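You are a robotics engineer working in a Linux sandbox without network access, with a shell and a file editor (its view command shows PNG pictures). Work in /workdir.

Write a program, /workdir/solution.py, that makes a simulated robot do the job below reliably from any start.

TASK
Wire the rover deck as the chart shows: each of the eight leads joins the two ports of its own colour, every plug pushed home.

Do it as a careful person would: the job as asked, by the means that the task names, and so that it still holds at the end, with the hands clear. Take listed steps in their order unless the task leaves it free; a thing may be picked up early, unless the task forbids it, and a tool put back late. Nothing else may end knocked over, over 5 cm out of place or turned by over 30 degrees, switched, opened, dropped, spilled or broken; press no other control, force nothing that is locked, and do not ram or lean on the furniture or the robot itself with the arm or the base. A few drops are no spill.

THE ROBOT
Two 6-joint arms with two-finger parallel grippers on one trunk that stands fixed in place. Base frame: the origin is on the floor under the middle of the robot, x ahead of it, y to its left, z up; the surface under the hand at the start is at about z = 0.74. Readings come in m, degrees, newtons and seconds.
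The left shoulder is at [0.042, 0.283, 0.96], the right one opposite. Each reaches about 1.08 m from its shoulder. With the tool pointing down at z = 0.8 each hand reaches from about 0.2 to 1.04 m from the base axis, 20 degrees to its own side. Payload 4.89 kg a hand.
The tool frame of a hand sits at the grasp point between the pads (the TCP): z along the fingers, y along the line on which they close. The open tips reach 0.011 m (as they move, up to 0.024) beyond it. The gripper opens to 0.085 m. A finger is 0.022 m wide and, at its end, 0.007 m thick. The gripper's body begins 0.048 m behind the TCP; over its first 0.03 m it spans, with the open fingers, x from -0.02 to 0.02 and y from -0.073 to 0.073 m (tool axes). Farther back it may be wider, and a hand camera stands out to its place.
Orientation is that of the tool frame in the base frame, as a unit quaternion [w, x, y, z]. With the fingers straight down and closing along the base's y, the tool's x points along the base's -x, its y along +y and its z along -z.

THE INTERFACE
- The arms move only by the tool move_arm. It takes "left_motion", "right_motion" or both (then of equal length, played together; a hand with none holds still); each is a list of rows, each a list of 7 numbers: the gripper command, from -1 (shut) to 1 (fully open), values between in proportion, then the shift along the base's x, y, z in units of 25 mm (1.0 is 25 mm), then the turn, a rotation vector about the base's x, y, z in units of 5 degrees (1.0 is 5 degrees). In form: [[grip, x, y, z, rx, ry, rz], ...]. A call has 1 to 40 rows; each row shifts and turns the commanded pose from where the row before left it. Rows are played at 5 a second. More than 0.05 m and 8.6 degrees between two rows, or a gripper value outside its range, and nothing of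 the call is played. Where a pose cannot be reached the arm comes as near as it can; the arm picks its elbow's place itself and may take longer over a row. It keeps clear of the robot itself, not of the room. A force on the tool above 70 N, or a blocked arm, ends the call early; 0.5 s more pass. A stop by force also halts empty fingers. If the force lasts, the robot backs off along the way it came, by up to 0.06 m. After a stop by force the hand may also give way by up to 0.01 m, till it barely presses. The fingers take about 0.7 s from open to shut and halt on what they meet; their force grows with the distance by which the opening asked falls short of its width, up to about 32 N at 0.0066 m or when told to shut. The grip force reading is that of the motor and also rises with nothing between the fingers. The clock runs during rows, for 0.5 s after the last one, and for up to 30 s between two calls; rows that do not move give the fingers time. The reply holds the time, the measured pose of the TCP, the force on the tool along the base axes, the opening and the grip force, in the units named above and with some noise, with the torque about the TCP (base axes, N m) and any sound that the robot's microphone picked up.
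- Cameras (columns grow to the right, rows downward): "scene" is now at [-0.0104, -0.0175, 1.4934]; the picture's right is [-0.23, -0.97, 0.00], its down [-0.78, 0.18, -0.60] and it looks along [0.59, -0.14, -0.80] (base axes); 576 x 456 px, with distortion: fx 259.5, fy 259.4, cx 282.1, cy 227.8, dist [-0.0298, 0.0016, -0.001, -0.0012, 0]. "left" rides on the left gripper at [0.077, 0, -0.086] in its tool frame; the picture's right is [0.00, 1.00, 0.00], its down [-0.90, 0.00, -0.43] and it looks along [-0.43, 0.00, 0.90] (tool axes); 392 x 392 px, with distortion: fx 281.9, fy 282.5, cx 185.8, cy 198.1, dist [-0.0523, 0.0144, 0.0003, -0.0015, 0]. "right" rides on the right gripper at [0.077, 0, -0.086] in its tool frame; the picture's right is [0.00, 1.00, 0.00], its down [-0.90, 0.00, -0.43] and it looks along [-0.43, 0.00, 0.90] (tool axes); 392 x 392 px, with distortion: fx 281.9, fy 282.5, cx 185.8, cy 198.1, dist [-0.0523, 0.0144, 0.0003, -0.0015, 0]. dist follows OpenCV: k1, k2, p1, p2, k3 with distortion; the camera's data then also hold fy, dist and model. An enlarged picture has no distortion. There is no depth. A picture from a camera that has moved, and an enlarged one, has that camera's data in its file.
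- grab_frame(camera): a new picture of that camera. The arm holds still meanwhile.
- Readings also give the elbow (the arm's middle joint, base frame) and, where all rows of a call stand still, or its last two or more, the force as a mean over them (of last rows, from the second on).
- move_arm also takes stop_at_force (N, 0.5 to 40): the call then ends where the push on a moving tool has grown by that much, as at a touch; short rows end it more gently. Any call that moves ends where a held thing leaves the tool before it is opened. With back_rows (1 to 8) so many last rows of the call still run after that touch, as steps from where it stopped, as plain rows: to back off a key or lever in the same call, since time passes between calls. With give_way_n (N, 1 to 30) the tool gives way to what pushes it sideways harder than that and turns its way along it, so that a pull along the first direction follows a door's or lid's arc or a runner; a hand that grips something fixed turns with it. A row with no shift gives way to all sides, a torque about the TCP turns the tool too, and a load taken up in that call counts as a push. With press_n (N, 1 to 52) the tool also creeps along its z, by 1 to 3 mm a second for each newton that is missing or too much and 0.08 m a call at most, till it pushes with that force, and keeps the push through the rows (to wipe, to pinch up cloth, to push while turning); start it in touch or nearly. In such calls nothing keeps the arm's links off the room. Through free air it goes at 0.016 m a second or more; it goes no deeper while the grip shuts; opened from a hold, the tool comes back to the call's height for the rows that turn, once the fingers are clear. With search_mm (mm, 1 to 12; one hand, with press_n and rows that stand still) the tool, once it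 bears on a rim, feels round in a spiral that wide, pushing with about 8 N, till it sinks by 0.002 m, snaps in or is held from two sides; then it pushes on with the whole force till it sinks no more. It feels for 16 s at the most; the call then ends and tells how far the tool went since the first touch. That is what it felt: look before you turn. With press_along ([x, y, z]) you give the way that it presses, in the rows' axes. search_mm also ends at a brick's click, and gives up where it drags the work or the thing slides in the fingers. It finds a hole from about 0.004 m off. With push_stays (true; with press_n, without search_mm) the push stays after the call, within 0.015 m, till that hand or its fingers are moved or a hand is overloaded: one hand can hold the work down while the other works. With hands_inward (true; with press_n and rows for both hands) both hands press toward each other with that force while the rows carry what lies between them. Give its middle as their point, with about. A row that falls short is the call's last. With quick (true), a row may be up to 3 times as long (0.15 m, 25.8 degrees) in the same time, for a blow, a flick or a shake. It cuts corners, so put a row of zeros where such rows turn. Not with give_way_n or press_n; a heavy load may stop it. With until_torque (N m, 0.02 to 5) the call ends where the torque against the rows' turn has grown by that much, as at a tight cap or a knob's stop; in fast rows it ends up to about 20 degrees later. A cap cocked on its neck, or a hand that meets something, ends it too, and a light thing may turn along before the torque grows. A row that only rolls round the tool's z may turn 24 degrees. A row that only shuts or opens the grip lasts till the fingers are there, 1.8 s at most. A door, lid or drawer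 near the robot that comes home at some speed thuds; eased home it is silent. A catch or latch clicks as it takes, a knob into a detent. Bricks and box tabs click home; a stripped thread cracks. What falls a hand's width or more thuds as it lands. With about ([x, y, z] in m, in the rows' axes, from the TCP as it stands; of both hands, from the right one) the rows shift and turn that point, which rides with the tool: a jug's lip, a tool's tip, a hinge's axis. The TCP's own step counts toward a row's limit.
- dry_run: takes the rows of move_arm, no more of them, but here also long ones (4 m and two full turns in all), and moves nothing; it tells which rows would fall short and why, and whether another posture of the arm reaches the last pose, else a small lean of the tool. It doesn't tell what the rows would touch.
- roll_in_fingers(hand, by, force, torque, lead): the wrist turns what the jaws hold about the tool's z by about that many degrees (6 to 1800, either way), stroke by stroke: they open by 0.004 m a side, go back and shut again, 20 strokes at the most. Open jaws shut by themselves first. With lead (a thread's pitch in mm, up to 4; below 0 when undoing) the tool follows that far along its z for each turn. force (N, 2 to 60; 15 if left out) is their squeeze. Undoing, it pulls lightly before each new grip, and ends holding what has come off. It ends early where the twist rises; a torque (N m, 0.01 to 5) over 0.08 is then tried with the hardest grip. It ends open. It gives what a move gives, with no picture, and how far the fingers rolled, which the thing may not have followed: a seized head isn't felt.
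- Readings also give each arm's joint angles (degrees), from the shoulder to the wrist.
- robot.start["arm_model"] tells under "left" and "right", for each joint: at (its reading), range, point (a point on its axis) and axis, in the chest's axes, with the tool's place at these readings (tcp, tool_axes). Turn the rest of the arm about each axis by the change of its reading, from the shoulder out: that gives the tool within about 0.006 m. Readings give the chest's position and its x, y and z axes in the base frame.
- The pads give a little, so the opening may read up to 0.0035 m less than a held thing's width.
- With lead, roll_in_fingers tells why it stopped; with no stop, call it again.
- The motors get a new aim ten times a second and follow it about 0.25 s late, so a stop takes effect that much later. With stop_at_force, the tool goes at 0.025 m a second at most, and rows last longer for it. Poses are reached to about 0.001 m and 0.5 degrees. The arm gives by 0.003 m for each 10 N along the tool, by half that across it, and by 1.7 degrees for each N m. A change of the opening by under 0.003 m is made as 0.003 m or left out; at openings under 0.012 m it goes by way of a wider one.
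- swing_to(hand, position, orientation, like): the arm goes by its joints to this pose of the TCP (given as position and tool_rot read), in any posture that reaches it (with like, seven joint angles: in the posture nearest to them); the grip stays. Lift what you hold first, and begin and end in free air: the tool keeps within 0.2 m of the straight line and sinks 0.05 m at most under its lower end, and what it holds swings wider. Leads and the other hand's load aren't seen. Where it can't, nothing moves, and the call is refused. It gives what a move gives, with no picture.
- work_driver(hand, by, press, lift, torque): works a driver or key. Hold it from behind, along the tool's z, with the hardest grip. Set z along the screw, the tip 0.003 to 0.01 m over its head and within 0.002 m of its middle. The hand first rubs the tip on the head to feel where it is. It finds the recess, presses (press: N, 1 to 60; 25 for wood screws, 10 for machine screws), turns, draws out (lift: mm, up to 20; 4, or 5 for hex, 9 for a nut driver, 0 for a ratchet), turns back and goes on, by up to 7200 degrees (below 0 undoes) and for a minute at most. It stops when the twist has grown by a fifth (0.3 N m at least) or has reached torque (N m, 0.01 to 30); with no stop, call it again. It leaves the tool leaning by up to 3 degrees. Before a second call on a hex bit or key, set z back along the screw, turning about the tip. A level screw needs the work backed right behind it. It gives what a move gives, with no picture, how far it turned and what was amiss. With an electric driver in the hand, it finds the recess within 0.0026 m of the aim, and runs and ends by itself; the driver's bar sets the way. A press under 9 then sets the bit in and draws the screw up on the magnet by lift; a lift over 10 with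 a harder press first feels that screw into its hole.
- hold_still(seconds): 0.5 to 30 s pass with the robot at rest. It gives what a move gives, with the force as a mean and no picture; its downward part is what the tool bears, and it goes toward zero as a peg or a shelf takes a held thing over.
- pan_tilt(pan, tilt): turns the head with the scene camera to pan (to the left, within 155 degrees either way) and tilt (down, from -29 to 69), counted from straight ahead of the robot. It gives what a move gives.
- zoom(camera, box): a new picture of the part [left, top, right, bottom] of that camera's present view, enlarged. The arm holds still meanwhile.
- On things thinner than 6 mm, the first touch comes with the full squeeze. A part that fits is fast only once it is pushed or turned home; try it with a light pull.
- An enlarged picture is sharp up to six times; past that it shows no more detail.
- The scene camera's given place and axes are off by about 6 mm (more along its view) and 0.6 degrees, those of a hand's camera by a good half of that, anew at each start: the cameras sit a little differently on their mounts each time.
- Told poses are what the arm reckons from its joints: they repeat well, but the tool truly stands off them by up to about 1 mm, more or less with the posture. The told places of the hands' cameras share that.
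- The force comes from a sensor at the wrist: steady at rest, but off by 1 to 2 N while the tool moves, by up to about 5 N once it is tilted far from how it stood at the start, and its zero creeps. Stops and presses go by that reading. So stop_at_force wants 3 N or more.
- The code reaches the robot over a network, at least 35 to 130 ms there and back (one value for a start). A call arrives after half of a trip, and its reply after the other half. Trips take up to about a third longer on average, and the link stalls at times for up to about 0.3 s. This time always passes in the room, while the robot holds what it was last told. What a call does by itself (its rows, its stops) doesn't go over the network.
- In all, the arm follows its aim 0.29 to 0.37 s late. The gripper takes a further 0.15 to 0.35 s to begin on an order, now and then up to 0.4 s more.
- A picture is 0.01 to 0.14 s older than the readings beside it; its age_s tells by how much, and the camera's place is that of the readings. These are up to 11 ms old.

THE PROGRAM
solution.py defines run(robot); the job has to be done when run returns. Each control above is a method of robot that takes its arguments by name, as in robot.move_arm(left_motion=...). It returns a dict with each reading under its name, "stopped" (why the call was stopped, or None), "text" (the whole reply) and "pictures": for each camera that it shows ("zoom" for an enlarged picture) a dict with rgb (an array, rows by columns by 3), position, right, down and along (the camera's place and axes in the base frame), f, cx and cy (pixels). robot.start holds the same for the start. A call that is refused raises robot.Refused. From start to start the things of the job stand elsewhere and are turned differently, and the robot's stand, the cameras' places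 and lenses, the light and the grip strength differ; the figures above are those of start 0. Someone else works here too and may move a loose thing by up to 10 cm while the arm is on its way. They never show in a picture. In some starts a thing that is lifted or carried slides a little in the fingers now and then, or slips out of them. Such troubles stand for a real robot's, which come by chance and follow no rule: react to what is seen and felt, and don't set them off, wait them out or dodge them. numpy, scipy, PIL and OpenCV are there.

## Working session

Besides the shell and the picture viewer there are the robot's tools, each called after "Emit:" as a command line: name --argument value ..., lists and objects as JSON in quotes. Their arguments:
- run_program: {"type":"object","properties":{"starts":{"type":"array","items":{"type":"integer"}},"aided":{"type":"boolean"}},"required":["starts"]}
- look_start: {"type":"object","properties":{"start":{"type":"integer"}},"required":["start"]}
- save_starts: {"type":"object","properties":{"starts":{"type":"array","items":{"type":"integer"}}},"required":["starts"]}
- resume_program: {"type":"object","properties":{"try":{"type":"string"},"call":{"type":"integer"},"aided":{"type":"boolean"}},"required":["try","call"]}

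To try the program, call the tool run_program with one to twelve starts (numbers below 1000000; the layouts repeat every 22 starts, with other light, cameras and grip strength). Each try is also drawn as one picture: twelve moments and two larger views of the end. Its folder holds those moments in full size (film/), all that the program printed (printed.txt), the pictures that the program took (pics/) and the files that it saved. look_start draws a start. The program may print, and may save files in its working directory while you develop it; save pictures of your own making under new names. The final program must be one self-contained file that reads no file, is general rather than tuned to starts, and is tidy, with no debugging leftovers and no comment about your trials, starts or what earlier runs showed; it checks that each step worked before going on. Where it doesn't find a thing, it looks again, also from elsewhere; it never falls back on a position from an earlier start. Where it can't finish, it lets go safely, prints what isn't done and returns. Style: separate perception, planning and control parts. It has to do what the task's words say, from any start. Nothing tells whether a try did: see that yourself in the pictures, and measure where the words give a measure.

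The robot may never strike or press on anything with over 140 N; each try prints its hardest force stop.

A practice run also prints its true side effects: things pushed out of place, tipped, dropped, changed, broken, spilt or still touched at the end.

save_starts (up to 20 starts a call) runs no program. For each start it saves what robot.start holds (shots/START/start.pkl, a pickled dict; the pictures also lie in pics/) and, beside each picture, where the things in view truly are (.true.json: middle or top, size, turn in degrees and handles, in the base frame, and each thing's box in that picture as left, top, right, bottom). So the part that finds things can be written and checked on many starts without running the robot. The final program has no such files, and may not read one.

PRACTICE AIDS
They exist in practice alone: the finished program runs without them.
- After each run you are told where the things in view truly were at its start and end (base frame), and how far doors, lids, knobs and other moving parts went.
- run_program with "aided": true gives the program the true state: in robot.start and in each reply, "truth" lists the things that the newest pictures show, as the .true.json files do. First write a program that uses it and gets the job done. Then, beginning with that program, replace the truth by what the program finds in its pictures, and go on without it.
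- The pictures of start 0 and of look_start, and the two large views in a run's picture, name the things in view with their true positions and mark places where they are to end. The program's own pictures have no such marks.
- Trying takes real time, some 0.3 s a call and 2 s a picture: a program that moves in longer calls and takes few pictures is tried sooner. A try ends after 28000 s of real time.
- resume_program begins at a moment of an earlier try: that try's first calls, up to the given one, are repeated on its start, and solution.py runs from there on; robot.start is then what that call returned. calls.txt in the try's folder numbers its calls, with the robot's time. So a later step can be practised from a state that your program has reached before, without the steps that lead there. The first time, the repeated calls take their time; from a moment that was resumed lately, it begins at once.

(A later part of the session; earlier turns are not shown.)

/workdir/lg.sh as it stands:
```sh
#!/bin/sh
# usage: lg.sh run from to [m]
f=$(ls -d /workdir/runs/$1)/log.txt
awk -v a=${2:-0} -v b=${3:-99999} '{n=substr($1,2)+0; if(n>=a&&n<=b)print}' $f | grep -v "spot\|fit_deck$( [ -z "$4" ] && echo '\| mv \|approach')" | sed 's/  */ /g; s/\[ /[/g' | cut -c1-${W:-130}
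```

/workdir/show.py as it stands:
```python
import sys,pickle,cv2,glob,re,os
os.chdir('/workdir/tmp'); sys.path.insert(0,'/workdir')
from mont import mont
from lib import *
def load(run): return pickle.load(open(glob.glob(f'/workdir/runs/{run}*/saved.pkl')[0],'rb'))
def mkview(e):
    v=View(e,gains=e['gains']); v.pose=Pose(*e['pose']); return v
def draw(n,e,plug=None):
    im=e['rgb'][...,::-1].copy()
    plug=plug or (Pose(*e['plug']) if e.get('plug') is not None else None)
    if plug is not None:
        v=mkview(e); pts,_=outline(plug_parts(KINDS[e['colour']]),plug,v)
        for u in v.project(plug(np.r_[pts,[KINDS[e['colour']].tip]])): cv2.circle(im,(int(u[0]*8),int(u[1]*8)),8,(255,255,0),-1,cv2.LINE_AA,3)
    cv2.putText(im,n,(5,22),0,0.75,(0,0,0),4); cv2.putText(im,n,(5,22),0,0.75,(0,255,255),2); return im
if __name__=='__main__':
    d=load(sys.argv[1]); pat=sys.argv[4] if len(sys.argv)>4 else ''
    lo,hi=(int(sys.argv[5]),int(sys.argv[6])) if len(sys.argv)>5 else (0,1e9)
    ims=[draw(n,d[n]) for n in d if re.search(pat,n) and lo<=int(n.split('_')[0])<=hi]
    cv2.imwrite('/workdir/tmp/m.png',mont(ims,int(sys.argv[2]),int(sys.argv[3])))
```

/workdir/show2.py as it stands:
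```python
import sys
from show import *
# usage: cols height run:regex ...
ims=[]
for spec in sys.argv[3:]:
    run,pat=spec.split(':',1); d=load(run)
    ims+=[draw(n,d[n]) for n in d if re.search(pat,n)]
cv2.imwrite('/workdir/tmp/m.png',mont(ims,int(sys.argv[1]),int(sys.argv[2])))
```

```bash
cd /workdir && for r in 017 018; do grep "\] R" runs/$r*/log.txt | cut -d' ' -f2- | sed 's/  */ /g; s/\[ /[/g'; echo; done
```

```text
R 0 0
R 7 [] [0.3 0.1 9.9] rot 0.4 F [0.5 -0.4 3.8] 2.0 
R 26 ['search_mm'] [0.3 0.4 2.1] rot 0.6 F [-0.1 -0.1 1.4] 3.8 snap
R 1.5 0
R 7 [] [-0.7 0. 9.4] rot 0.4 F [1.8 -0.4 3.8] 2.0 
R 26 ['search_mm'] [-0.6 0.8 1.7] rot 0.5 F [0. 0.2 2.5] 4.5 snap
R -1.5 0.7
R 7 [] [0.2 0.2 9. ] rot 0.6 F [-1.9 2.3 4.6] 2.0 
R 26 ['search_mm'] [-1.2 0.4 3.6] rot 2.7 F [0.3 0.3 -3.7] 13.5 
R 32 [] [-0.5 0.4 0.6] rot 3.8 F [-1.4 -2.3 27.1] 1.9 snap
R 0 0
R 7 [] [0.1 0.5 8.5] rot 0.3 F [0. -0.6 3.7] 1.9 
R 26 ['search_mm'] [1.4 0.6 0.4] rot 0.8 F [-0.6 -0.5 0.7] 10.3 snap
R -1.5 0.7
R 7 [] [1.7 -0.4 8.8] rot 0.3 F [0.3 -0.2 4.4] 1.9 
R 26 ['search_mm'] [1.4 0.6 0.4] rot 0.8 F [-0.3 0. 0.9] 4.0 snap
R 3.5 0
R 7 [] [-3.5 -0.3 9.1] rot 0.5 F [-0.4 -0.7 6.8] 1.9 
R 26 ['search_mm'] [1.3 0.6 0. ] rot 1.4 F [-0.4 -0.5 1.9] 7.6 snap
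R -3 -1
R 7 [] [2.6 1.4 7.5] rot 0.4 F [-1.4 -1.2 3.4] 1.9 
R 26 ['search_mm'] [2. 0.7 -0.1] rot 1.6 F [-0.7 -1.3 1.1] 6.4 snap

R 0 0
R 7 [] [-0.3 0.4 7.3] rot 0.2 F [-3.4 -0.7 6.9] 1.9 
R 26 ['search_mm'] [-3.3 2. 5. ] rot 3.6 F [-0.2 -0.1 1.3] 9.1 
R 32 [] [-3.4 2.4 3.2] rot 4.3 F [-4.5 -0.2 29.8] 2.0 
R 1.5 0
R 7 [] [-2. 1.8 6.4] rot 0.4 F [-3.5 1.3 6.3] 1.9 
R 26 [] [-1.8 2. -0.6] rot 1.4 F [-6.1 -2.8 26.1] 1.9 snap
R -1.5 0.7
R 7 [] [-0.1 -1. 8.5] rot 0.5 F [-3.1 0.9 9.6] 2.0 
R 26 ['search_mm'] [-1.7 1.6 -0.8] rot 1.1 F [-0.4 -1.1 1.8] 6.0 snap
R 0 0
R 7 [] [-0.3 1. 7.6] rot 0.4 F [-2. 1.2 6.7] 1.9 
R 26 ['search_mm'] [-1.2 1. -0.7] rot 0.3 F [-0.5 0.5 1.9] 3.9 snap
R -1.5 0.7
R 7 [] [0.6 -2. 8.7] rot 0.8 F [-0.8 -1.5 9.6] 1.9 
R 26 ['search_mm'] [-1.1 0.9 -1.2] rot 2.6 F [0.1 0.8 2.8] 6.0 snap
R 3.5 0
R 7 [] [-1.6 1.9 5.2] rot 0.2 F [-0.1 -1.8 6.7] 2.0 
R 26 [] [-1.8 1.9 -1. ] rot 0.9 F [0.1 -4.2 25.3] 1.9 snap
R -3 -1
R 7 [] [2.8 -0.8 8.2] rot 0.6 F [-0.5 -0.4 8.6] 2.0 
R 26 ['search_mm'] [-0.4 0.3 -2. ] rot 2.1 F [-1. 0. 1.8] 8.0 snap
```

```bash
cd /workdir && grep -B1 -A2 "R   26 \[\] " runs/018*/log.txt | head -4 | sed 's/  */ /g; s/\[ /[/g' | cut -c1-150;  W=130 ./lg.sh 016_start4 160 250 | grep -v located.*None; python3 show2.py 5 330 '016_start4:(1[6-9].|2[0-4].)_wide1'
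```

```text
[11] mv r 540.3 6 [456. -201.2 829.1] [-45. -46. -0.] F [-5.8 -3.4 24.5] w 11.9 ppa ['snap'] 
[11] R 26 [] [-1.8 2. -0.6] rot 1.4 F [-6.1 -2.8 26.1] 1.9 snap
[12] mv r 541.9 4 [456.7 -202.1 830. ] [-45. -45. -0.] F [-1.6 0.2 -10.1] w 11.9 
[13] mv r 543.4 4 [458.1 -203.5 846.8] [-44. -46. 0.] F [-0.1 -1.1 -1.8] w 11.9 ['pop'] 
[163] ==== PLUG pink [0, 1] 350.7
[173] located pink [-3. -285. 8.9] yaw -108 pitch 1 roll -49 0.877
[173] grasp inf None cable 2
[179] located pink [189.1 -354.3 3.6] yaw -17 pitch 1 roll -1 0.864
[179] grasp 9.852 ('c(-4.8,27.3) a50 r8', 26, [170.0, 40.0, 10.0]) cable 9
[183] insertion 4.147 cable 270 lean -180
[187] gap 26 [-2.61 0.06 -0.17] 2 snap
[189] ==== PLUG pink [1] 409.6
[199] located pink [160.1 -221.6 6.1] yaw 147 pitch 12 roll -2 0.851
[199] grasp 8.883 ('c(-3.6,25.9) a50 r0', 29, [-35.0, 28.0, -2.0]) cable 2
[204] TROUBLE pink the fingers did not shut on what they were to take
[205] ==== PLUG pink [1] 432.4
[215] located pink [157. -212.4 3.8] yaw 163 pitch -0 roll 1 0.851
[215] grasp inf None cable 2
[215] pinch c(0.0,24.2) a90 r10 28 [-17.0, -0.0, 10.0] None
[219] put_down
[233] located pink [73.9 -263.3 7.8] yaw -166 pitch 15 roll -3 0.808
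[233] grasp 7.315 ('c(-1.4,22.3) a45 r0', 29, [12.0, 30.0, -3.0]) cable 2
[240] measured c(-1.4,22.3) a45 r0 -> c(-8.9,20.7) a63 r0 [-0.09 0.12]
[243] measured c(-1.4,22.3) a45 r0 -> c(-1.0,22.6) a66 r0 [-0.09 0.15]
[246] measured c(-1.4,22.3) a45 r0 -> c(-0.0,22.0) a66 r0 [-0.06 0.19]
[246] insertion inf cable -175 lean None
[246] TROUBLE pink the plug sits badly in the fingers
[246] put_down
[250] ==== PLUG white [0, 1] 502.8
```

View /workdir/tmp/m.png

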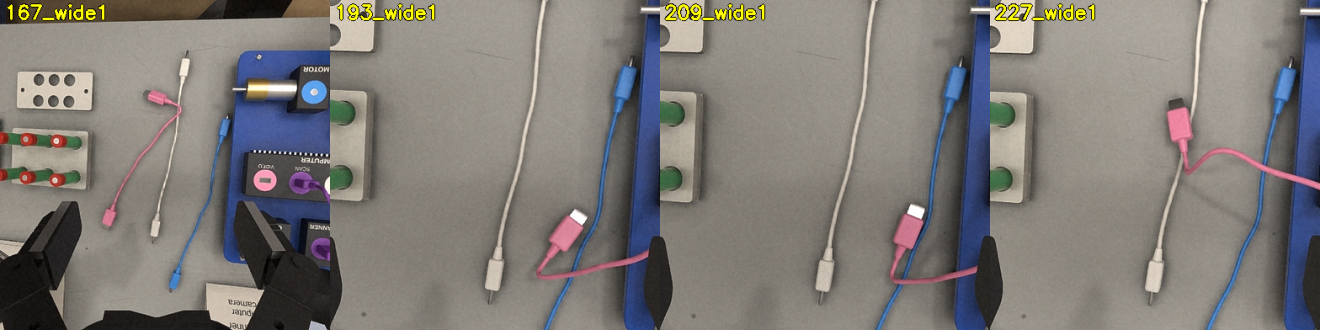

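```bash
cd /workdir && cat > slants.py <<'E'
import re,sys,glob,numpy as np
rows=[]
for f in sorted(glob.glob(f'/workdir/runs/{sys.argv[1]}*/log.txt')):
    first=False
    for l in open(f):
        if ' located ' in l: loc=l
        if '] grasp ' in l and 'None' not in l: first=True; g=re.sub(' +',' ',loc.split('located')[1].strip())+' | '+l.split('grasp')[1].strip()
        if ' measured ' in l and first:
            first=False; a,b=map(int,re.findall(r' a(-?\d+)',l)); rows.append((b-a,a,f[27:-8],l.split()[0],g))
for r in sorted(rows):
    if abs(r[0])>=int(sys.argv[2]): print(*r)
print({a:sum(r[1]==a for r in rows) for a in sorted(set(r[1] for r in rows))})
E
python3 slants.py 016 6 | cut -c1-170; grep -h cover runs/016*/log.txt | tr ' ' '\n' | grep -E '^[0-9]+\+?$' | sort -n | uniq -c | awk '{printf "%s:%s ",$2,$1}'; grep -h " measured " runs/016*/log.txt | sed 's/.*r[-0-9]* \[//; s/\]//' | awk '{printf "%.2f\n",$1+$2}' | sort -n | head -14 | tr '\n' ' '
```

```text
0:220 1:38 2:17 3:18 4:25 5:14 6:7 7:7 8:9 9:2 10:2 11:2 12:4 13:2 14:1 15:2 16:1 17:2 18:2 19:1 22:2 23:1 25:1 26:1 27:2 28:1 29:1 30:1 35:1 38:1 43:1 55+:1 56+:1 59+:1 62+:1 63+:2 64:1 65+:2 66+:3 67+:1 69+:2 70+:3 72+:1 77+:1 81+:2 83+:2 87+:2 88+:2 89+:3 90+:6 92+:2 99+:6 100+:350 0.00 0.00 0.00 0.03 0.06 0.13 0.14 0.30 0.30 0.31 0.39 0.51 0.54 0.57 Traceback (most recent call last):
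  File "/workdir/slants.py", line 9, in <module>
    first=False; a,b=map(int,re.findall(r' a(-?\d+)',l)); rows.append((b-a,a,f[27:-8],l.split()[0],g))
                 ^^^
ValueError: not enough values to unpack (expected 2, got 0)
```

```bash
cd /workdir && ls && wc -l src/*.py && cat mk.sh ed.py && cat src/p1_model.py
```

```text
base.py
col.py
e.py
ed.py
gaps.py
land.py
lg.sh
lib.py
log.txt
mk.sh
mont.py
pics
runs
shots
show.py
show2.py
slants.py
sm.sh
solution.py
src
src_011
src_012
src_old
start0
t_dbg.py
t_deck.py
t_exp.py
t_lay.py
t_loc.py
t_pinch.py
t_plan.py
t_top.py
t_w.py
t_x.py
tmp
tri.py
   32 src/dev.py
   96 src/e1.py
   82 src/e2.py
   13 src/e3.py
   16 src/e4.py
   21 src/e5.py
  164 src/p1_model.py
  444 src/p2_perception.py
  459 src/p3_planning.py
  130 src/p4_control.py
  444 src/p5_job.py
 1901 total
#!/bin/sh
cd /workdir/src && cat p1_model.py p2_perception.py p3_planning.py p4_control.py $( [ -f p5_job.py ] && echo p5_job.py ) dev.py > ../lib.py && cat ../lib.py "$@" > ../solution.py
def sub(path, old, new, count=1):
    path='/workdir/src/'+path
    s=open(path).read(); assert old in s, (path, old[:60]); open(path,'w').write(s.replace(old,new,count))
def between(path, a, b, new):
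    path='/workdir/src/'+path
    s=open(path).read(); i=s.index(a); j=s.index(b,i) if b else len(s); open(path,'w').write(s[:i]+new+s[j:])
P1,P2,P3,P4,P5='p1_model.py','p2_perception.py','p3_planning.py','p4_control.py','p5_job.py'
"""Wires the rover deck: each of the eight leads joins the two ports of its own colour.

The leads lie flat and the ports face up, so a plug is taken with the hand leaning over its
cable and is then stood on end. A plug that leaves no room for that is first pinched from above
and moved to a freer place.

Parts: model (what the things are like), perception, planning, control, and the job itself.
Lengths are in metres and angles in degrees.
"""
from dataclasses import dataclass
from functools import lru_cache
from itertools import product

import cv2
import numpy as np
from scipy import ndimage
from scipy.optimize import least_squares
from scipy.spatial.transform import Rotation

# ======================================================================================
# Model
# ======================================================================================

MM = 0.001
X, Y, Z = np.eye(3)
TABLE_Z = 0.74
DOWN = np.diag([-1.0, 1.0, -1.0])   # fingers straight down, camera toward the robot


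def turn(axis, degrees):
    return Rotation.from_rotvec(np.radians(degrees) * np.asarray(axis, float)).as_matrix()


def unit(vector):
    return vector / np.maximum(np.linalg.norm(vector, axis=-1, keepdims=True), 1e-12)


def wrap(degrees):
    return (degrees + 180.0) % 360.0 - 180.0


def heading(vector):
    return np.degrees(np.arctan2(vector[1], vector[0]))


def toward(degrees):
    """The level direction with that heading."""
    return turn(Z, degrees) @ X


def angle_between(a, b):
    return np.degrees(np.arccos(np.clip(unit(a) @ unit(b), -1.0, 1.0)))


def ramp(value, low, high):
    return np.clip((value - low) / (high - low), 0.0, 1.0)


def grid(*axes):
    """All combinations of the given coordinates, one to a row."""
    return np.stack(np.meshgrid(*axes, indexing="ij"), -1).reshape(-1, len(axes))


def ring(radius, count, z=0.0):
    angles = np.linspace(0, 2 * np.pi, count, endpoint=False)
    return np.c_[radius * np.cos(angles), radius * np.sin(angles), np.full(count, z)]


@dataclass(frozen=True, eq=False)
class Pose:
    """A frame: its origin p and its axes, the columns of R."""
    p: np.ndarray
    R: np.ndarray

    def __call__(self, points):
        return np.asarray(points) @ self.R.T + self.p

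    def __matmul__(self, other):
        return Pose(self(other.p), self.R @ other.R)

    @property
    def inv(self):
        return Pose(-self.R.T @ self.p, self.R.T)

    @property
    def axis(self):
        return self.R[:, 2]

    def shifted(self, shift):
        return Pose(self.p + shift, self.R)

    def turned(self, rotation, about):
        return Pose(about + rotation @ (self.p - about), rotation @ self.R)

    def nudged(self, step):
        """Moved by a shift and a rotation vector (radians), both in its own axes."""
        return self @ Pose(np.asarray(step[:3]), Rotation.from_rotvec(step[3:6]).as_matrix())


@dataclass(frozen=True)
class PlugKind:
    """A plug's frame sits in the middle of its body: z toward the pin, y across its width."""
    width: float
    thickness: float
    pin_length: float
    pin_width: float
    sleeve_radii: tuple

    @property
    def flat(self):
        return self.width > self.thickness

    @property
    def tip(self):
        return (BODY_HALF + self.pin_length) * Z

    def span(self, way):
        """The body's extent along a direction across it, given in the plug's frame."""
        across = np.array([self.thickness, self.width]) - 2 * ROUNDING
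        return float(np.abs(way[:2]) @ across) + 2 * ROUNDING


BODY_HALF = 13 * MM
ROUNDING = 1.5 * MM                 # of the body's edges
SLEEVE_END = -24 * MM               # where the cable leaves the plug
CABLE_LENGTH = 0.205
CABLE_RADIUS = 2 * MM
BARREL = PlugKind(12 * MM, 12 * MM, 9 * MM, 5.5 * MM, (4.0 * MM, 2.6 * MM))
JACK = PlugKind(12 * MM, 12 * MM, 14 * MM, 3.5 * MM, (4.0 * MM, 2.8 * MM))
FLAT = PlugKind(17 * MM, 9 * MM, 9 * MM, 12 * MM, (3.3 * MM, 2.2 * MM))
KINDS = {"red": BARREL, "orange": BARREL, "yellow": BARREL, "green": BARREL, "blue": BARREL,
         "white": JACK, "purple": FLAT, "pink": FLAT}

# The deck's frame lies on the table midway between the motors' ports, x toward the battery;
# its figures are in millimetres. Leads and ports are listed in the order of work, which leaves
# room for the leaning hand and keeps the loose ends away from the chart.
PORTS = {"yellow": ((108, 60, 54), (108, -14, 56)),
         "purple": ((108, -94, 56), (188, -60, 52)),
         "pink": ((108, -136, 56), (190, -130, 62)),
         "white": ((34, -26, 54), (108, -54, 56)),
         "blue": ((0, -92, 62), (-7, -26, 54)),
         "orange": ((108, 100, 54), (34, 26, 54)),
         "red": ((108, 140, 54), (188, 135, 60)),
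         "green": ((0, 92, 62), (-7, 26, 54))}
ALL_PORTS = [(colour, index) for colour in PORTS for index in (0, 1)]
PORT_RADIUS = 13.5 * MM             # of the coloured disc around the socket
DECK_MIDDLE = np.array([84, 0, 54]) * MM
PLATE = (-61, 229, -175, 175, 32)   # least and greatest x, least and greatest y, top
MODULES = ((71, 130, 38, 160, 54), (71, 130, -159, 8, 56), (-40, 51, -49, 49, 54),
           (-32, 19, 72, 112, 62), (-19, 7, 112, 170, 61), (-9, -3, 170, 184, 51),
           (-32, 19, -112, -72, 62), (-19, 7, -170, -112, 61), (-9, -3, -184, -170, 51),
           (160, 206, 40, 160, 60), (159, 209, -78, 14, 52), (162, 208, -33, 13, 72),
           (160, 208, -155, -105, 62))
CLUTTER = ((-45, 140, -700, -402, 75), (-80, 250, 435, 700, 40))
CHART_FOOT = 258
CHARTS = ((CHART_FOOT, 460, -290, 345, 290), (245, 460, -700, -420, 290), (258, 460, 500, 700, 290))
CHART_SLOPE = 2.75
FREE_TABLE = (-110, 360, -400, 400)


def port_place(colour, index):
    return np.array(PORTS[colour][index]) * MM
```

```bash
cd /workdir && cat src/p3_planning.py
```

```text
# ======================================================================================
# Planning
# ======================================================================================

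OUTWARD = {"left": 1.0, "right": -1.0}
FINGERTIP = 24 * MM * Z             # in the tool's frame, with the fingers nearly shut
PAD_HALF = 11 * MM
RELEASE = 8 * MM                    # how far the fingers open to let a plug go
STRETCHES = (0.158, 0.79)           # from the shoulder to the forearm's end
BEST_SLANT = 43                     # between the tool and a held plug
ARCH_TOP = 180                      # of a finished lead, in millimetres over the table
TRAIL = 0.145                       # how far from its port a lead's free plug comes to rest


class Posture:
    """How an arm stands with its tool at a pose."""
    UPPER_ARM, FOREARM = 0.425, 0.392

    def __init__(self, side, tool):
        shoulder = np.array([0.06, 0.42 * OUTWARD[side], 0.96])
        wrist = tool.p - 0.242 * tool.axis - shoulder
        offset = np.degrees(np.arcsin(min(1.0, 0.134 / np.hypot(*wrist[:2]))))
        self.plane = heading(wrist) + OUTWARD[side] * offset
        ahead, across, _ = turn(Z, self.plane).T
        link = unit(np.cross(across, tool.axis))
        end = wrist + 0.1 * link - (wrist @ across) * across
        self.roll = heading(link @ tool.R)
        self.sideways = abs(tool.axis @ across)
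        self.stretch = np.linalg.norm(end)
        self.housings = shoulder + np.array([wrist, wrist + 0.1 * link, end])
        cosine = (self.FOREARM ** 2 + end @ end - self.UPPER_ARM ** 2) / (
            2 * self.FOREARM * self.stretch)
        self.bend = np.degrees(np.arctan2(end @ ahead, end[2]) + np.arccos(np.clip(cosine, -1, 1))
                               + np.arctan2(-link[2], -link @ ahead))

    @property
    def possible(self):
        return (abs(self.roll) < 171 and self.bend < 262 and self.sideways < 0.9
                and STRETCHES[0] < self.stretch < STRETCHES[1])


def reachable(side, *tools):
    return all(Posture(side, tool).possible for tool in tools)


def within_stretch(side, tool):
    """The tool pose, moved along x as far as it is too near the shoulder or too far from it."""
    for _ in range(100):
        stretch = Posture(side, tool).stretch
        if STRETCHES[0] < stretch < STRETCHES[1]:
            break
        tool = tool.shifted(np.sign(np.mean(STRETCHES) - stretch) * 2 * MM * X)
    return tool


def tool_angles(side, tool):
    """Yaw, lean and side lean of the tool, the yaw counted the way the wrist can get there."""
    yaw, lean, side_lean = Rotation.from_matrix(tool.R @ DOWN).as_euler("ZYX", degrees=True)
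    posture = Posture(side, tool)
    wound = posture.plane + posture.roll
    return np.array([wound + wrap(yaw - wound), lean, side_lean])


def tool_axes(yaw, lean=0.0, side_lean=0.0):
    return Rotation.from_euler("ZYX", [yaw, lean, side_lean], degrees=True).as_matrix() @ DOWN


def tool_at(place, axes, point=FINGERTIP):
    """The tool pose with those axes that has a point of its own frame at that place."""
    return Pose(place - axes @ point, axes)


def plan_path(side, poses, stride, turn_stride, easing):
    """Tool poses that take the fingertips straight from pose to pose, in steps as asked.

    Each step is spread over easing steps, which keeps a hanging lead from swinging.
    """
    corners = [np.r_[pose(FINGERTIP), tool_angles(side, pose)] for pose in poses]
    states = [corners[0]] * easing
    for start, goal in zip(corners, corners[1:]):
        yaw, lean, side_lean = np.abs(goal - start)[3:]
        count = max(np.linalg.norm((goal - start)[:3]) / stride,
                    np.hypot(yaw + side_lean, lean) / turn_stride, 1)
        states += list(np.linspace(start, goal, int(np.ceil(count)) + 1)[1:])
    states += [corners[-1]] * (easing - 1)
    path = []
    for first in range(1, len(states) - easing + 1):
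        state = np.mean(states[first:first + easing], 0)
        path.append(within_stretch(side, tool_at(state[:3], tool_axes(*state[3:]))))
    return path


def viewpoint(mount, target, distance, yaw=0.0, slant=0.0, side_slant=0.0):
    """The tool pose from which the hand's camera looks at a target, slant off the vertical."""
    axes = tool_axes(yaw, 25.5 + slant, side_slant)
    return Pose(target - distance * (axes @ mount.axis) - axes @ mount.p, axes)


def shell(x, y, z, step):
    """Points on the faces of a box, each followed by the area that it stands for."""
    axes = [np.linspace(low, high, int(np.ceil((high - low) / step)) + 1) for low, high in (x, y, z)]
    points = grid(*axes)
    points = points[np.any((points == points.min(0)) | (points == points.max(0)), 1)]
    return np.c_[points, np.full(len(points), step ** 2)]


def finger_boxes(opening):
    """The pad and the back of the finger on the tool's +y side, as ranges in millimetres."""
    half = opening / 2 / MM
    return [((-11, 11), (half, half + 7), (-14, 24)),
            ((-8, 8), (half + 7, half + 13), (-20, 17.5))]


@lru_cache(maxsize=None)
def hand_surface(opening):
    """Points on the hand and the wrist (tool's frame) and their areas in square centimetres."""
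    half = opening / 2 / MM
    one_side = np.concatenate([shell(*box, 2.5) for box in finger_boxes(opening)] + [
        shell((-21, 21), (0, half + 17), (-66, -13), 6),
        shell((-15, 15), (half, half + 25), (-30, -15), 6),
        shell((-15, 15), (half, half + 35), (-45, -25), 7),
        shell((-15, 15), (half, half + 47), (-58, -39), 7),
        shell((-21, 21), (0, half + 59), (-90, -50), 8)])
    drums = [np.c_[ring(radius, 24, z), np.full(24, 100)]
             for radius, levels in ((41, range(-148, -77, 10)), (52, range(-300, -150, 12)))
             for z in levels]
    points = np.concatenate([one_side, one_side * [1, -1, 1, 1], *drums,
                             shell((35, 99), (-17, 17), (-115, -82), 8),
                             shell((-58, -35), (-25, 25), (-132, -83), 8)])
    return points[:, :3] * MM, points[:, 3] / 100


class Terrain:
    """Heights over the table: of what an arm must not touch, and of what it had better avoid."""
    CORNER = np.array([-400, -700])
    SIZE = np.array([950, 1401])
    HOUSING = np.concatenate([ring(0.068 * np.sin(angle), 14, -0.068 * np.cos(angle))
                              for angle in np.radians([12, 35, 60, 90])])

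    def __init__(self, side, deck, seated, litter, margin):
        self.side, self.deck = side, deck
        self.floor = np.zeros(self.SIZE, np.float32)
        for *area, top in (PLATE, *MODULES, *CLUTTER):
            self.raise_to(self.floor, area, top)
        for *area, top in CHARTS:
            slope = CHART_SLOPE * np.arange(area[1] - area[0] + 1)
            self.raise_to(self.floor, area, np.minimum(slope, top)[:, None])
        self.solid = self.floor.copy()
        np.maximum.at(self.solid, self.cells(litter), litter[:, 2] / MM)
        for colour, index in seated:
            x, y, z = PORTS[colour][index]
            for half, height in ((9, 26), (5, 39)):
                self.raise_to(self.solid, (x - half, x + half, y - half, y + half), z + height)
        self.widened = np.maximum(self.solid, ndimage.maximum_filter(self.floor, 2 * margin + 1))
        self.soft = np.full(self.SIZE, 70, np.float32)
        self.part(self.soft, FREE_TABLE)[:] = 0
        self.soft = np.maximum(self.soft, ndimage.maximum_filter(self.solid, 9))
        for colour in PORTS:
            if {(colour, 0), (colour, 1)} <= set(seated):
                ends = [(np.array(place[:2]) - self.CORNER)[::-1].tolist() for place in PORTS[colour]]
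                cv2.line(self.soft, *ends, ARCH_TOP, 30)

    def part(self, heights, area):
        low, high = np.array(area[::2]) - self.CORNER, np.array(area[1::2]) - self.CORNER + 1
        return heights[low[0]:high[0], low[1]:high[1]]

    def raise_to(self, heights, area, top):
        part = self.part(heights, area)
        np.maximum(part, top, out=part, casting="unsafe")

    def cells(self, local):
        cells = np.clip(local[..., :2] / MM - self.CORNER + 0.5, 0, self.SIZE - 1).astype(int)
        return cells[..., 0], cells[..., 1]

    def ground(self, points):
        """The height over the table of what is solid under those points."""
        return self.solid[self.cells(self.deck.inv(points))] * MM

    def has_room_for(self, plug):
        """Whether a plug can be there at all, rather than in the deck or in the chart."""
        local = self.deck.inv(plug.p)
        return local[2] / MM > self.floor[self.cells(local)] + 1.5

    def crowding(self, tool, opening, wary=True):
        """A cost for the arm's nearness to things: infinite where it touches or does not reach."""
        posture = Posture(self.side, tool)
        if not posture.possible:
            return np.inf
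        points, areas = hand_surface(round(opening, 3))
        housings = (self.deck.inv(posture.housings)[:, None] + self.HOUSING).reshape(-1, 3)
        local = np.r_[(self.deck.inv @ tool)(points), housings]
        areas = np.r_[areas, np.full(len(housings), 4.0)]
        cells, heights = self.cells(local), local[:, 2] / MM
        if np.any(heights < (self.widened if wary else self.solid)[cells]):
            return np.inf
        return float(np.sqrt(areas[heights < self.soft[cells]].sum()))

    def clutter_at(self, spot):
        """The mean height, in millimetres, of what stands around a spot."""
        around = np.concatenate([ring(radius * MM, 16) for radius in range(4, 45, 5)])
        return self.ground(spot + around).mean() / MM


def cheapest(options):
    """Of pairs of a cost and a plan, the one that costs least; its plan is None if none works."""
    return min(((cost, plan) for cost, plan in options if np.isfinite(cost)),
               key=lambda option: option[0], default=(np.inf, None))


def grip_span(kind, held):
    return kind.span(held.R[1])


def slant_of(held):
    """The angle from the tool's axis to the held plug's, toward the hand's camera."""
    return np.degrees(np.arctan2(held.axis[0], held.axis[2]))


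def held_pose(slant, depth, roll):
    """A plug between the pads, their corners 3 mm short of its face and depth past its axis."""
    axes = turn(Y, slant)
    along, under = axes[:, 2], -axes[:, 0]
    middle = (((FINGERTIP + PAD_HALF * X) @ along - BODY_HALF + 3 * MM) * along
              + ((FINGERTIP - PAD_HALF * X) @ under - depth) * under)
    return Pose(middle, axes @ turn(Z, roll))


def squared(held):
    """A plug's pose once the pads have turned it to lie flat against them."""
    upright = turn(Y, slant_of(held))
    roll = heading(upright.T @ held.R[:, 0])
    return Pose(held.p, upright @ turn(Z, 90 * round(roll / 90)))


def plan_trail(terrain, port, tried):
    """The heading from a port along which the lead's free end is best laid down."""
    outward = OUTWARD[terrain.side]

    def cost(direction):
        way = toward(direction)
        spot = port + TRAIL * way
        x, y, _ = terrain.deck.inv(spot) / MM
        if not FREE_TABLE[0] + 45 < x < CHART_FOOT - 60 or y * outward < -50:
            return np.inf
        lane = port + np.arange(0.025, TRAIL, 0.005)[:, None, None] * way + ring(5 * MM, 4)
        overhead = terrain.soft[terrain.cells(terrain.deck.inv(lane))]
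        return (terrain.clutter_at(spot) + 100 * np.mean(overhead > 80)
                + abs(wrap(direction - 90 * outward)) / 30
                + sum(20 * (abs(wrap(direction - old)) < 15) for old in tried))

    return cheapest((cost(direction), direction) for direction in range(0, 360, 5))[1]


@dataclass(frozen=True, eq=False)
class Target:
    """A port, the heading along which the cable is to leave it, and if its far end is loose."""
    port: np.ndarray
    cable_heading: float
    trailing: bool


def plan_insertion(terrain, kind, held, target):
    """The cost and the tool pose that seat a held plug, the hand leaning away from the cable."""
    def option(yaw):
        tool = Pose(target.port + BODY_HALF * Z, terrain.deck.R @ tool_axes(yaw)) @ held.inv
        cost = terrain.crowding(tool, grip_span(kind, held) + RELEASE, wary=False)
        if np.isinf(cost) or not reachable(terrain.side, tool.shifted(0.03 * Z)):
            return np.inf, None
        from_cable = abs(wrap(heading(-tool.axis) - target.cable_heading))
        return (cost + 8 * ramp(from_cable, 90, 30)
                + (4 if target.trailing else 1) * ramp(from_cable, 180, 90)
                + 3 * (not reachable(terrain.side, tool.shifted(-0.04 * tool.axis)))
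                + (Posture(terrain.side, tool).roll / 90) ** 2), tool

    return cheapest(map(option, range(0, 360, 180 if kind.flat else 15)))


def plan_approach(terrain, held, opening, seat, trail):
    """Tool poses that set a hanging lead's free end down beside the deck and draw it inward.

    The cable keeps some of its bend away from the hand, so the plug is tilted against that.
    """
    way, lean, port = toward(trail), toward(heading(-seat.axis)), seat(held.p)
    runs = np.arange(0.05, 0.15, 0.01)
    run = max(runs[terrain.ground(port + runs[:, None] * way) > 0.02], default=runs[0])
    heights = np.arange(0.03, 0.15, 0.01)

    def option(along, across, swivel):
        tilt = along * way + across * (lean - (lean @ way) * way)
        tool = seat.turned(turn(np.cross(Z, unit(tilt)), np.linalg.norm(tilt)) @ turn(Z, swivel),
                           port)
        low = next((height for height in heights if all(
            np.isfinite(terrain.crowding(tool.shifted(out * way + (height - 0.012) * Z), opening))
            for out in np.arange(0, run / 2, 0.012))), heights[-1])
        poses = [tool.shifted(out * way + height * Z) for out, height in (
            (run + 0.05, 0.15), (run, max(low, 0.09)), (run / 2, low + 0.01), (0.008, low))]
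        possible = np.isfinite(sum(terrain.crowding(pose, opening) for pose in poses))
        return (abs(swivel) / 3 - along - across / 2 + low / 0.004 if possible else np.inf), poses

    return cheapest(option(*choice)
                    for choice in product((30, 20, 10, 0), (18, 0), (0, -30, 30)))[1]


@dataclass(frozen=True)
class Grasp:
    tool: Pose
    held: Pose
    opening: float

    @property
    def up(self):
        """The steepest way up that keeps what lies between the pads clear of them."""
        across = self.tool.R[:, 1]
        return unit(Z - (Z @ across) * across)

    def backed_off(self, distance):
        """The tool on its way in: from above, or along its axis where the cable is above."""
        forward = (self.tool @ self.held).axis
        return self.tool.shifted(distance * max(self.up, -self.tool.axis, key=forward.dot))

    def crowding(self, terrain):
        """The terrain's cost for the grasp, infinite where its way in is not free."""
        cost = terrain.crowding(self.tool, self.opening)
        free = np.isfinite(cost) and all(
            np.isfinite(terrain.crowding(self.backed_off(distance), self.opening))
            for distance in (0.012, 0.03, 0.06))
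        return cost if free else np.inf


def plan_grasp(terrain, kind, plug, target):
    """The cost and the grasp by which a plug is best taken to be put into a port."""
    @lru_cache(maxsize=None)
    def seating_cost(slant, face):
        return min(plan_insertion(terrain, kind, held_pose(slant, 6 * MM, face), target)[0], 99)

    def option(face, skew, slant, depth, gap):
        held = held_pose(slant, depth * MM, face + skew)
        grasp = Grasp(plug @ held.inv, held, grip_span(kind, held) + 2 * gap * MM)
        steepness = -grasp.tool.axis[2]
        cost = grasp.crowding(terrain) if steepness > 0.5 else np.inf
        if np.isinf(cost):
            return cost, None
        later = (seating_cost(slant + 3, face % 180 * kind.flat)
                 - min(seating_cost(BEST_SLANT, 0), 15))
        return (cost + later + abs(slant - BEST_SLANT) / 8 + abs(skew) / 4 + abs(depth - 7) / 4
                + 2 * max(3 - depth, 0) + 12 / gap ** 2 + 2 * (1 - steepness)), grasp

    skews = (0, -8, 8) if kind.flat else (0, -15, 15, -30, 30)
    depths = (8, kind.thickness / 2 / MM - 1.2, 1.5)
    return cheapest(option(*choice) for choice in product(
        (0, 90, 180, 270), skews, (35, 40, 45, 50, 55, 60), depths, (6, 4, 2.5)))


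def plan_pinch(terrain, kind, plug, cable):
    """The cost and the grasp, from above and on any part, by which a plug can just be moved."""
    def option(part, width, yaw, lean, side_lean, gap):
        axes = tool_axes(heading(part.axis) + yaw, lean, side_lean)
        width = width or kind.span(plug.R.T @ axes[:, 1])
        opening = width + 2 * gap * MM
        tool = tool_at(part.p + 6 * MM * axes[:, 2], axes)
        rise = max(TABLE_Z + 1 * MM - tool(hand_surface(round(opening, 3))[0])[:, 2].min(), 0)
        if rise > 4 * MM + width / 3:
            return np.inf, None
        tool = tool.shifted(rise / tool.axis[2] * tool.axis)
        grasp = Grasp(tool, tool.inv @ plug, opening)
        return (grasp.crowding(terrain) + np.linalg.norm(part.p - plug.p) / (8 * MM)
                + abs(lean) / 20 + abs(side_lean) / 8 + (rise / (3 * MM)) ** 2 + 8 / gap ** 2
                + (Posture(terrain.side, tool).roll / 120) ** 2), grasp

    places = [(0, None), (-9, None)]
    if abs(plug.axis[2]) < 0.4:
        places += [(9, None), (18, None), (-18, None), (25, kind.pin_width),
                   (-25, 2 * kind.sleeve_radii[0])]
    parts = [(plug.shifted(along * MM * plug.axis), width) for along, width in places]
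    parts += [(pose, 2 * CABLE_RADIUS) for pose in cable]
    return cheapest(option(*part, *choice) for part in parts for choice in product(
        (0, 180), (0, -20, 20), (0, -10, 10, -20, 20), (5, 3, 1.8)))


def plan_drag(terrain, kind, pinch):
    """The cost and the level shift that take a pinched plug to where it can be grasped."""
    plug = pinch.tool @ pinch.held
    held = held_pose(BEST_SLANT, 2 * MM, 0)
    tool = Pose(plug.p, lying(heading(plug.axis))) @ held.inv

    def cost(shift):
        x, y, _ = terrain.deck.inv(plug.p + shift) / MM
        way = [pinch.tool.shifted(share * shift + 4 * MM * Z) for share in np.arange(1, 7) / 6]
        if (not FREE_TABLE[0] + 15 < x < CHART_FOOT - 30 or abs(y) > FREE_TABLE[3] - 50
                or any(np.isinf(terrain.crowding(pose, pinch.opening)) for pose in way)):
            return np.inf
        return (min(terrain.crowding(tool.shifted(shift), kind.width + 0.03), 20) / 2
                + sum(terrain.clutter_at(plug(back * Z) + shift) for back in (0, -0.04, -0.08))
                + 20 * np.linalg.norm(shift) - 8 * (shift @ plug.axis) - abs(y) / 100)

    shifts = [length * toward(direction)
              for length in (0.05, 0.07, 0.1) for direction in range(0, 360, 15)]
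    return cheapest((cost(shift), shift) for shift in shifts)


def plan_clearing(terrain, kind, plug, cable, anchored):
    """The cost, and the pinch and the drag (None: it is lifted) that get a plug into the open."""
    cost, pinch = plan_pinch(terrain, kind, plug, [] if anchored else cable)
    if pinch is None or anchored or plug.p[2] > TABLE_Z + 15 * MM:
        return cost + 6 * (not anchored), (pinch, None)
    drag_cost, shift = plan_drag(terrain, kind, pinch)
    return cost + min(drag_cost, 12), (pinch, shift)


def plan_laying(terrain, kind, held, opening, lanes):
    """Tool poses that lay a held plug down, pin first, at the end of the best of some lanes.

    A lane is the pair of places where the plug starts to sink and where it is to lie.
    """
    def option(start, end, swivel, pitch):
        direction = heading(end - start) + swivel
        lean = np.clip(90 - pitch - abs(slant_of(held)), 0, 50) * np.sign(slant_of(held))
        axes = tool_axes(direction - 180 * (slant_of(held) > 0), lean)
        tool = tool_at(end, axes, held.p)
        points = np.r_[tool(hand_surface(round(opening, 3))[0]),
                       (tool @ held)(np.concatenate(plug_parts(kind)))]
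        tool = tool.shifted((np.max(TABLE_Z + terrain.ground(points) - points[:, 2]) + 0.006) * Z)
        poses = tool_at(start, axes, held.p), tool.shifted(0.03 * Z), tool
        return (sum(terrain.crowding(pose, opening, wary=False) for pose in poses)
                + np.mean([terrain.clutter_at(spot) for spot in np.linspace(start, end, 8)])
                + terrain.clutter_at(end) + abs(swivel) / 20 + pitch / 20), poses

    return cheapest(option(*lane, swivel, pitch) for lane in lanes
                    for swivel in (0, -45, 45, -90, 90) for pitch in (10, 45))[1]


def plan_showing(terrain, held, opening, spots, cable_heading, eye):
    """Tool poses that show the held plug's side to the camera at eye, the best first."""
    options = []
    for spot, yaw, side_lean in product(spots, range(0, 360, 15), (-35, -22, 22, 35)):
        tool = tool_at(spot, tool_axes(yaw, 0, side_lean), held.p)
        off_side = 90 - abs(angle_between(eye - spot, tool.R[:, 1]) - 90)
        if off_side < 35:
            options.append((terrain.crowding(tool, opening) + off_side / 8
                            + abs(wrap(yaw - cable_heading)) / 20, tool))
    return [tool for cost, tool in sorted(options, key=lambda o: o[0]) if np.isfinite(cost)]


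def plan_round(side, deck, anchor, start, goal):
    """Tool poses, nearly upright, that lead the fingertips round the front of a seated plug."""
    ends = [deck.inv(pose(FINGERTIP)) - deck.inv(anchor) for pose in (start, goal)]
    first, last = (np.array([heading(end) % 360, np.hypot(*end[:2]), end[2],
                             tool_angles(side, pose)[0]]) for end, pose in zip(ends, (start, goal)))
    if abs(last[0] - first[0]) > 225:
        last[0] = first[0] + wrap(last[0] - first[0])
    count = int(abs(last[0] - first[0]) / 40) + 1
    poses = []
    for share in np.arange(1, count) / count:
        direction, radius, height, yaw = first + share * (last - first)
        poses.append(tool_at(anchor + radius * deck.R @ toward(direction) + height * Z,
                             tool_axes(yaw, -10)))
    return poses + [goal]
```

```bash
cd /workdir && cat src/p4_control.py src/dev.py
```

```text
# ======================================================================================
# Control
# ======================================================================================

FULL_OPENING = 0.085
ROWS_PER_SECOND = 5
STILL = np.zeros(6)
TRAVEL_Z = TABLE_Z + 0.21


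class Trouble(Exception):
    """A step did not work."""


class Camera:
    """One of the robot's cameras, with what has been learnt about its mount and its colours."""

    def __init__(self, robot, name):
        self.robot, self.name = robot, name
        self.whole = View(robot.grab_frame(camera=name)["pictures"][name])
        self.mount_error = np.zeros(6)
        self.gains = np.ones(3)

    def view(self, box=None):
        height, width = self.whole.raw.shape[:2]
        box = [0, 0, width, height] if box is None else [int(round(edge)) for edge in box]
        return self.corrected(self.robot.zoom(camera=self.name, box=box)["pictures"]["zoom"])

    def corrected(self, picture):
        return View(picture, self.mount_error, self.gains)

    def close_view(self, local_point, radius):
        """An enlarged view of what lies within radius of a point in the camera's frame."""
        size = np.array(self.whole.raw.shape[1::-1])
        depth = max(local_point[2], 0.03)
        half = np.clip(radius * self.whole.f / depth, size.min() / 12, size.min() / 2)
        middle = np.clip(self.whole.centre + self.whole.f * local_point[:2] / depth,
                         half, size - half)
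        return self.view(np.r_[middle - half, middle + half])


class Arm:
    """One arm with its gripper and its camera."""

    def __init__(self, robot, side):
        self.robot, self.side = robot, side
        self.reading = robot.hold_still(seconds=0.5)
        self.camera = Camera(robot, side)
        self.mount = self.pose.inv @ self.camera.whole.told
        self.opening = FULL_OPENING
        self.sounds = ""
        self.deck = None                # the deck's pose as this arm reckons it

    @property
    def pose(self):
        w, x, y, z = self.reading[f"{self.side}_tool_rot"]
        return Pose(np.array(self.reading[f"{self.side}_position"], float),
                    Rotation.from_quat([x, y, z, w]).as_matrix())

    @property
    def width(self):
        return self.reading[f"{self.side}_gripper_width"]

    @property
    def holding(self):
        return self.opening == 0 and self.width > 2 * MM

    @property
    def force(self):
        return np.array(self.reading[f"{self.side}_wrist_force"], float)

    def look_at(self, point, radius):
        eye = (self.pose @ self.mount).nudged(self.camera.mount_error)
        return self.camera.close_view(eye.inv(point), radius)

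    def tool_in(self, view):
        """Where the tool stood when that view was taken."""
        return view.told @ self.mount.inv

    def play(self, steps, **options):
        """Plays steps (shift, rotation vector in degrees); returns why it stopped, or None."""
        grip = float(np.clip(2 * self.opening / FULL_OPENING - 1, -1, 1))
        rows = [[grip, *map(float, step[:3] / 0.025), *map(float, step[3:] / 5)] for step in steps]
        for first in range(0, len(rows), 40):
            try:
                self.reading = self.robot.move_arm(
                    **{f"{self.side}_motion": rows[first:first + 40]}, **options)
            except self.robot.Refused as refusal:
                raise Trouble(f"a move was refused: {refusal}") from refusal
            self.sounds += str(self.reading.get("heard") or "")
            trace_move(self, len(rows), options)
            if self.reading["stopped"]:
                break
        return self.reading["stopped"]

    def move(self, *goals, speed=0.2, turn_speed=40.0, easing=1, settle=0, **options):
        """Goes through the goals; returns why it stopped early, or None."""
        poses = [self.pose] + plan_path(self.side, [self.pose, *goals], speed / ROWS_PER_SECOND,
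                                        turn_speed / ROWS_PER_SECOND, easing)
        steps = [np.r_[b.p - a.p, np.degrees(Rotation.from_matrix(b.R @ a.R.T).as_rotvec())]
                 for a, b in zip(poses, poses[1:])]
        return self.play(steps + [STILL] * settle, **options)

    def go(self, *goals, **options):
        """Goes through free air and checks that the hand got there with what it held."""
        was_holding = self.holding
        stopped = self.move(*goals, **options)
        if was_holding and not self.holding:
            raise Trouble("the lead slipped out of the fingers")
        if stopped or np.linalg.norm(self.pose.p - within_stretch(self.side, goals[-1]).p) > 0.01:
            raise Trouble(f"the {self.side} hand did not arrive: {stopped or 'out of reach'}")

    def travel(self, *goals, **options):
        """Goes to the goals by way of a height that clears everything on the table."""
        ends = [self.pose, goals[0]]
        lifts = [TRAVEL_Z - pose(FINGERTIP)[2] for pose in ends]
        self.go(*[pose.shifted(lift * Z) for pose, lift in zip(ends, lifts) if lift > 0.01],
                *goals, **options)

    def heard(self, sound):
        """Whether the microphone has picked that sound up since the last time of asking."""
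        found = sound in self.sounds
        self.sounds = self.sounds.replace(sound, "")
        return found

    def grip(self, opening):
        self.opening = opening
        self.play([STILL] * 2)


import pickle, time
np.set_printoptions(precision=2, suppress=True, linewidth=200)
_LOG = open('log.txt', 'w'); _SAVED = {}; _T0 = time.time(); _N = [0]
def trace(*a):
    print('[%d]' % _N[0], *[round(float(v), 3) if isinstance(v, (float, np.floating)) else v for v in a], file=_LOG, flush=True)
def trace_move(arm, n, options):
    r = arm.reading
    extra = [v for k, v in r.items() if k == 'heard' or 'went' in k]
    trace('   mv', arm.side[0], r['t'], n, (arm.pose.p / MM).round(1), tool_angles(arm.side, arm.pose).round(0), 'F', arm.force, 'w', round(arm.width / MM, 1), ''.join(k[0] for k in options), extra or '', (r['stopped'] or '').replace('stopped in ', '').replace('the force on the tool changed by as much as was asked', 'FORCE').split('; the comm')[0][:110])
def keep(name, view, **more):
    pic = dict(view.picture); pic['rgb'] = np.asarray(pic['rgb'])
    _SAVED['%03d_%s' % (_N[0], name)] = dict(pic, pose=(view.pose.p, view.pose.R), gains=view.rgb.sum((0, 1)) / view.raw.sum((0, 1)), **{k: ((v.p, v.R) if isinstance(v, Pose) else v) for k, v in more.items()})
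def dump():
    trace('real time', time.time() - _T0, 'cpu', time.process_time()); pickle.dump(_SAVED, open('saved.pkl', 'wb'))
class Counted:
    def __init__(s, r): s._r = r; s.start = r.start; s.Refused = r.Refused
    def __getattr__(s, k):
        def f(**kw):
            _N[0] += 1
            return getattr(s._r, k)(**kw)
        return f
def plug_str(pose, deck):
    l = deck.inv @ pose
    return '%s yaw %.0f pitch %.0f roll %.0f' % ((l.p / MM).round(1), heading(l.axis), -np.degrees(np.arcsin(l.axis[2])), np.degrees(np.arctan2(l.R[2, 1], l.R[2, 0])))
def held_str(h):
    r = turn(Y, -slant_of(h)) @ h.R
    return 'c(%.1f,%.1f) a%.0f r%.0f' % (h.p[0] / MM, h.p[2] / MM, slant_of(h), heading(r[:, 0]))

def truth(job, colour):
    if 'truth' not in job.robot.start: return
    r = job.robot.grab_frame(camera='scene'); t = r.get('truth'); t = t['things'] if isinstance(t, dict) else t
    trace('truth', [((job.deck.inv(np.array(e['centre'])) / MM).round().astype(int).tolist(), e.get('tilt')) for e in t if e['name'] == colour + ' plug'])
```

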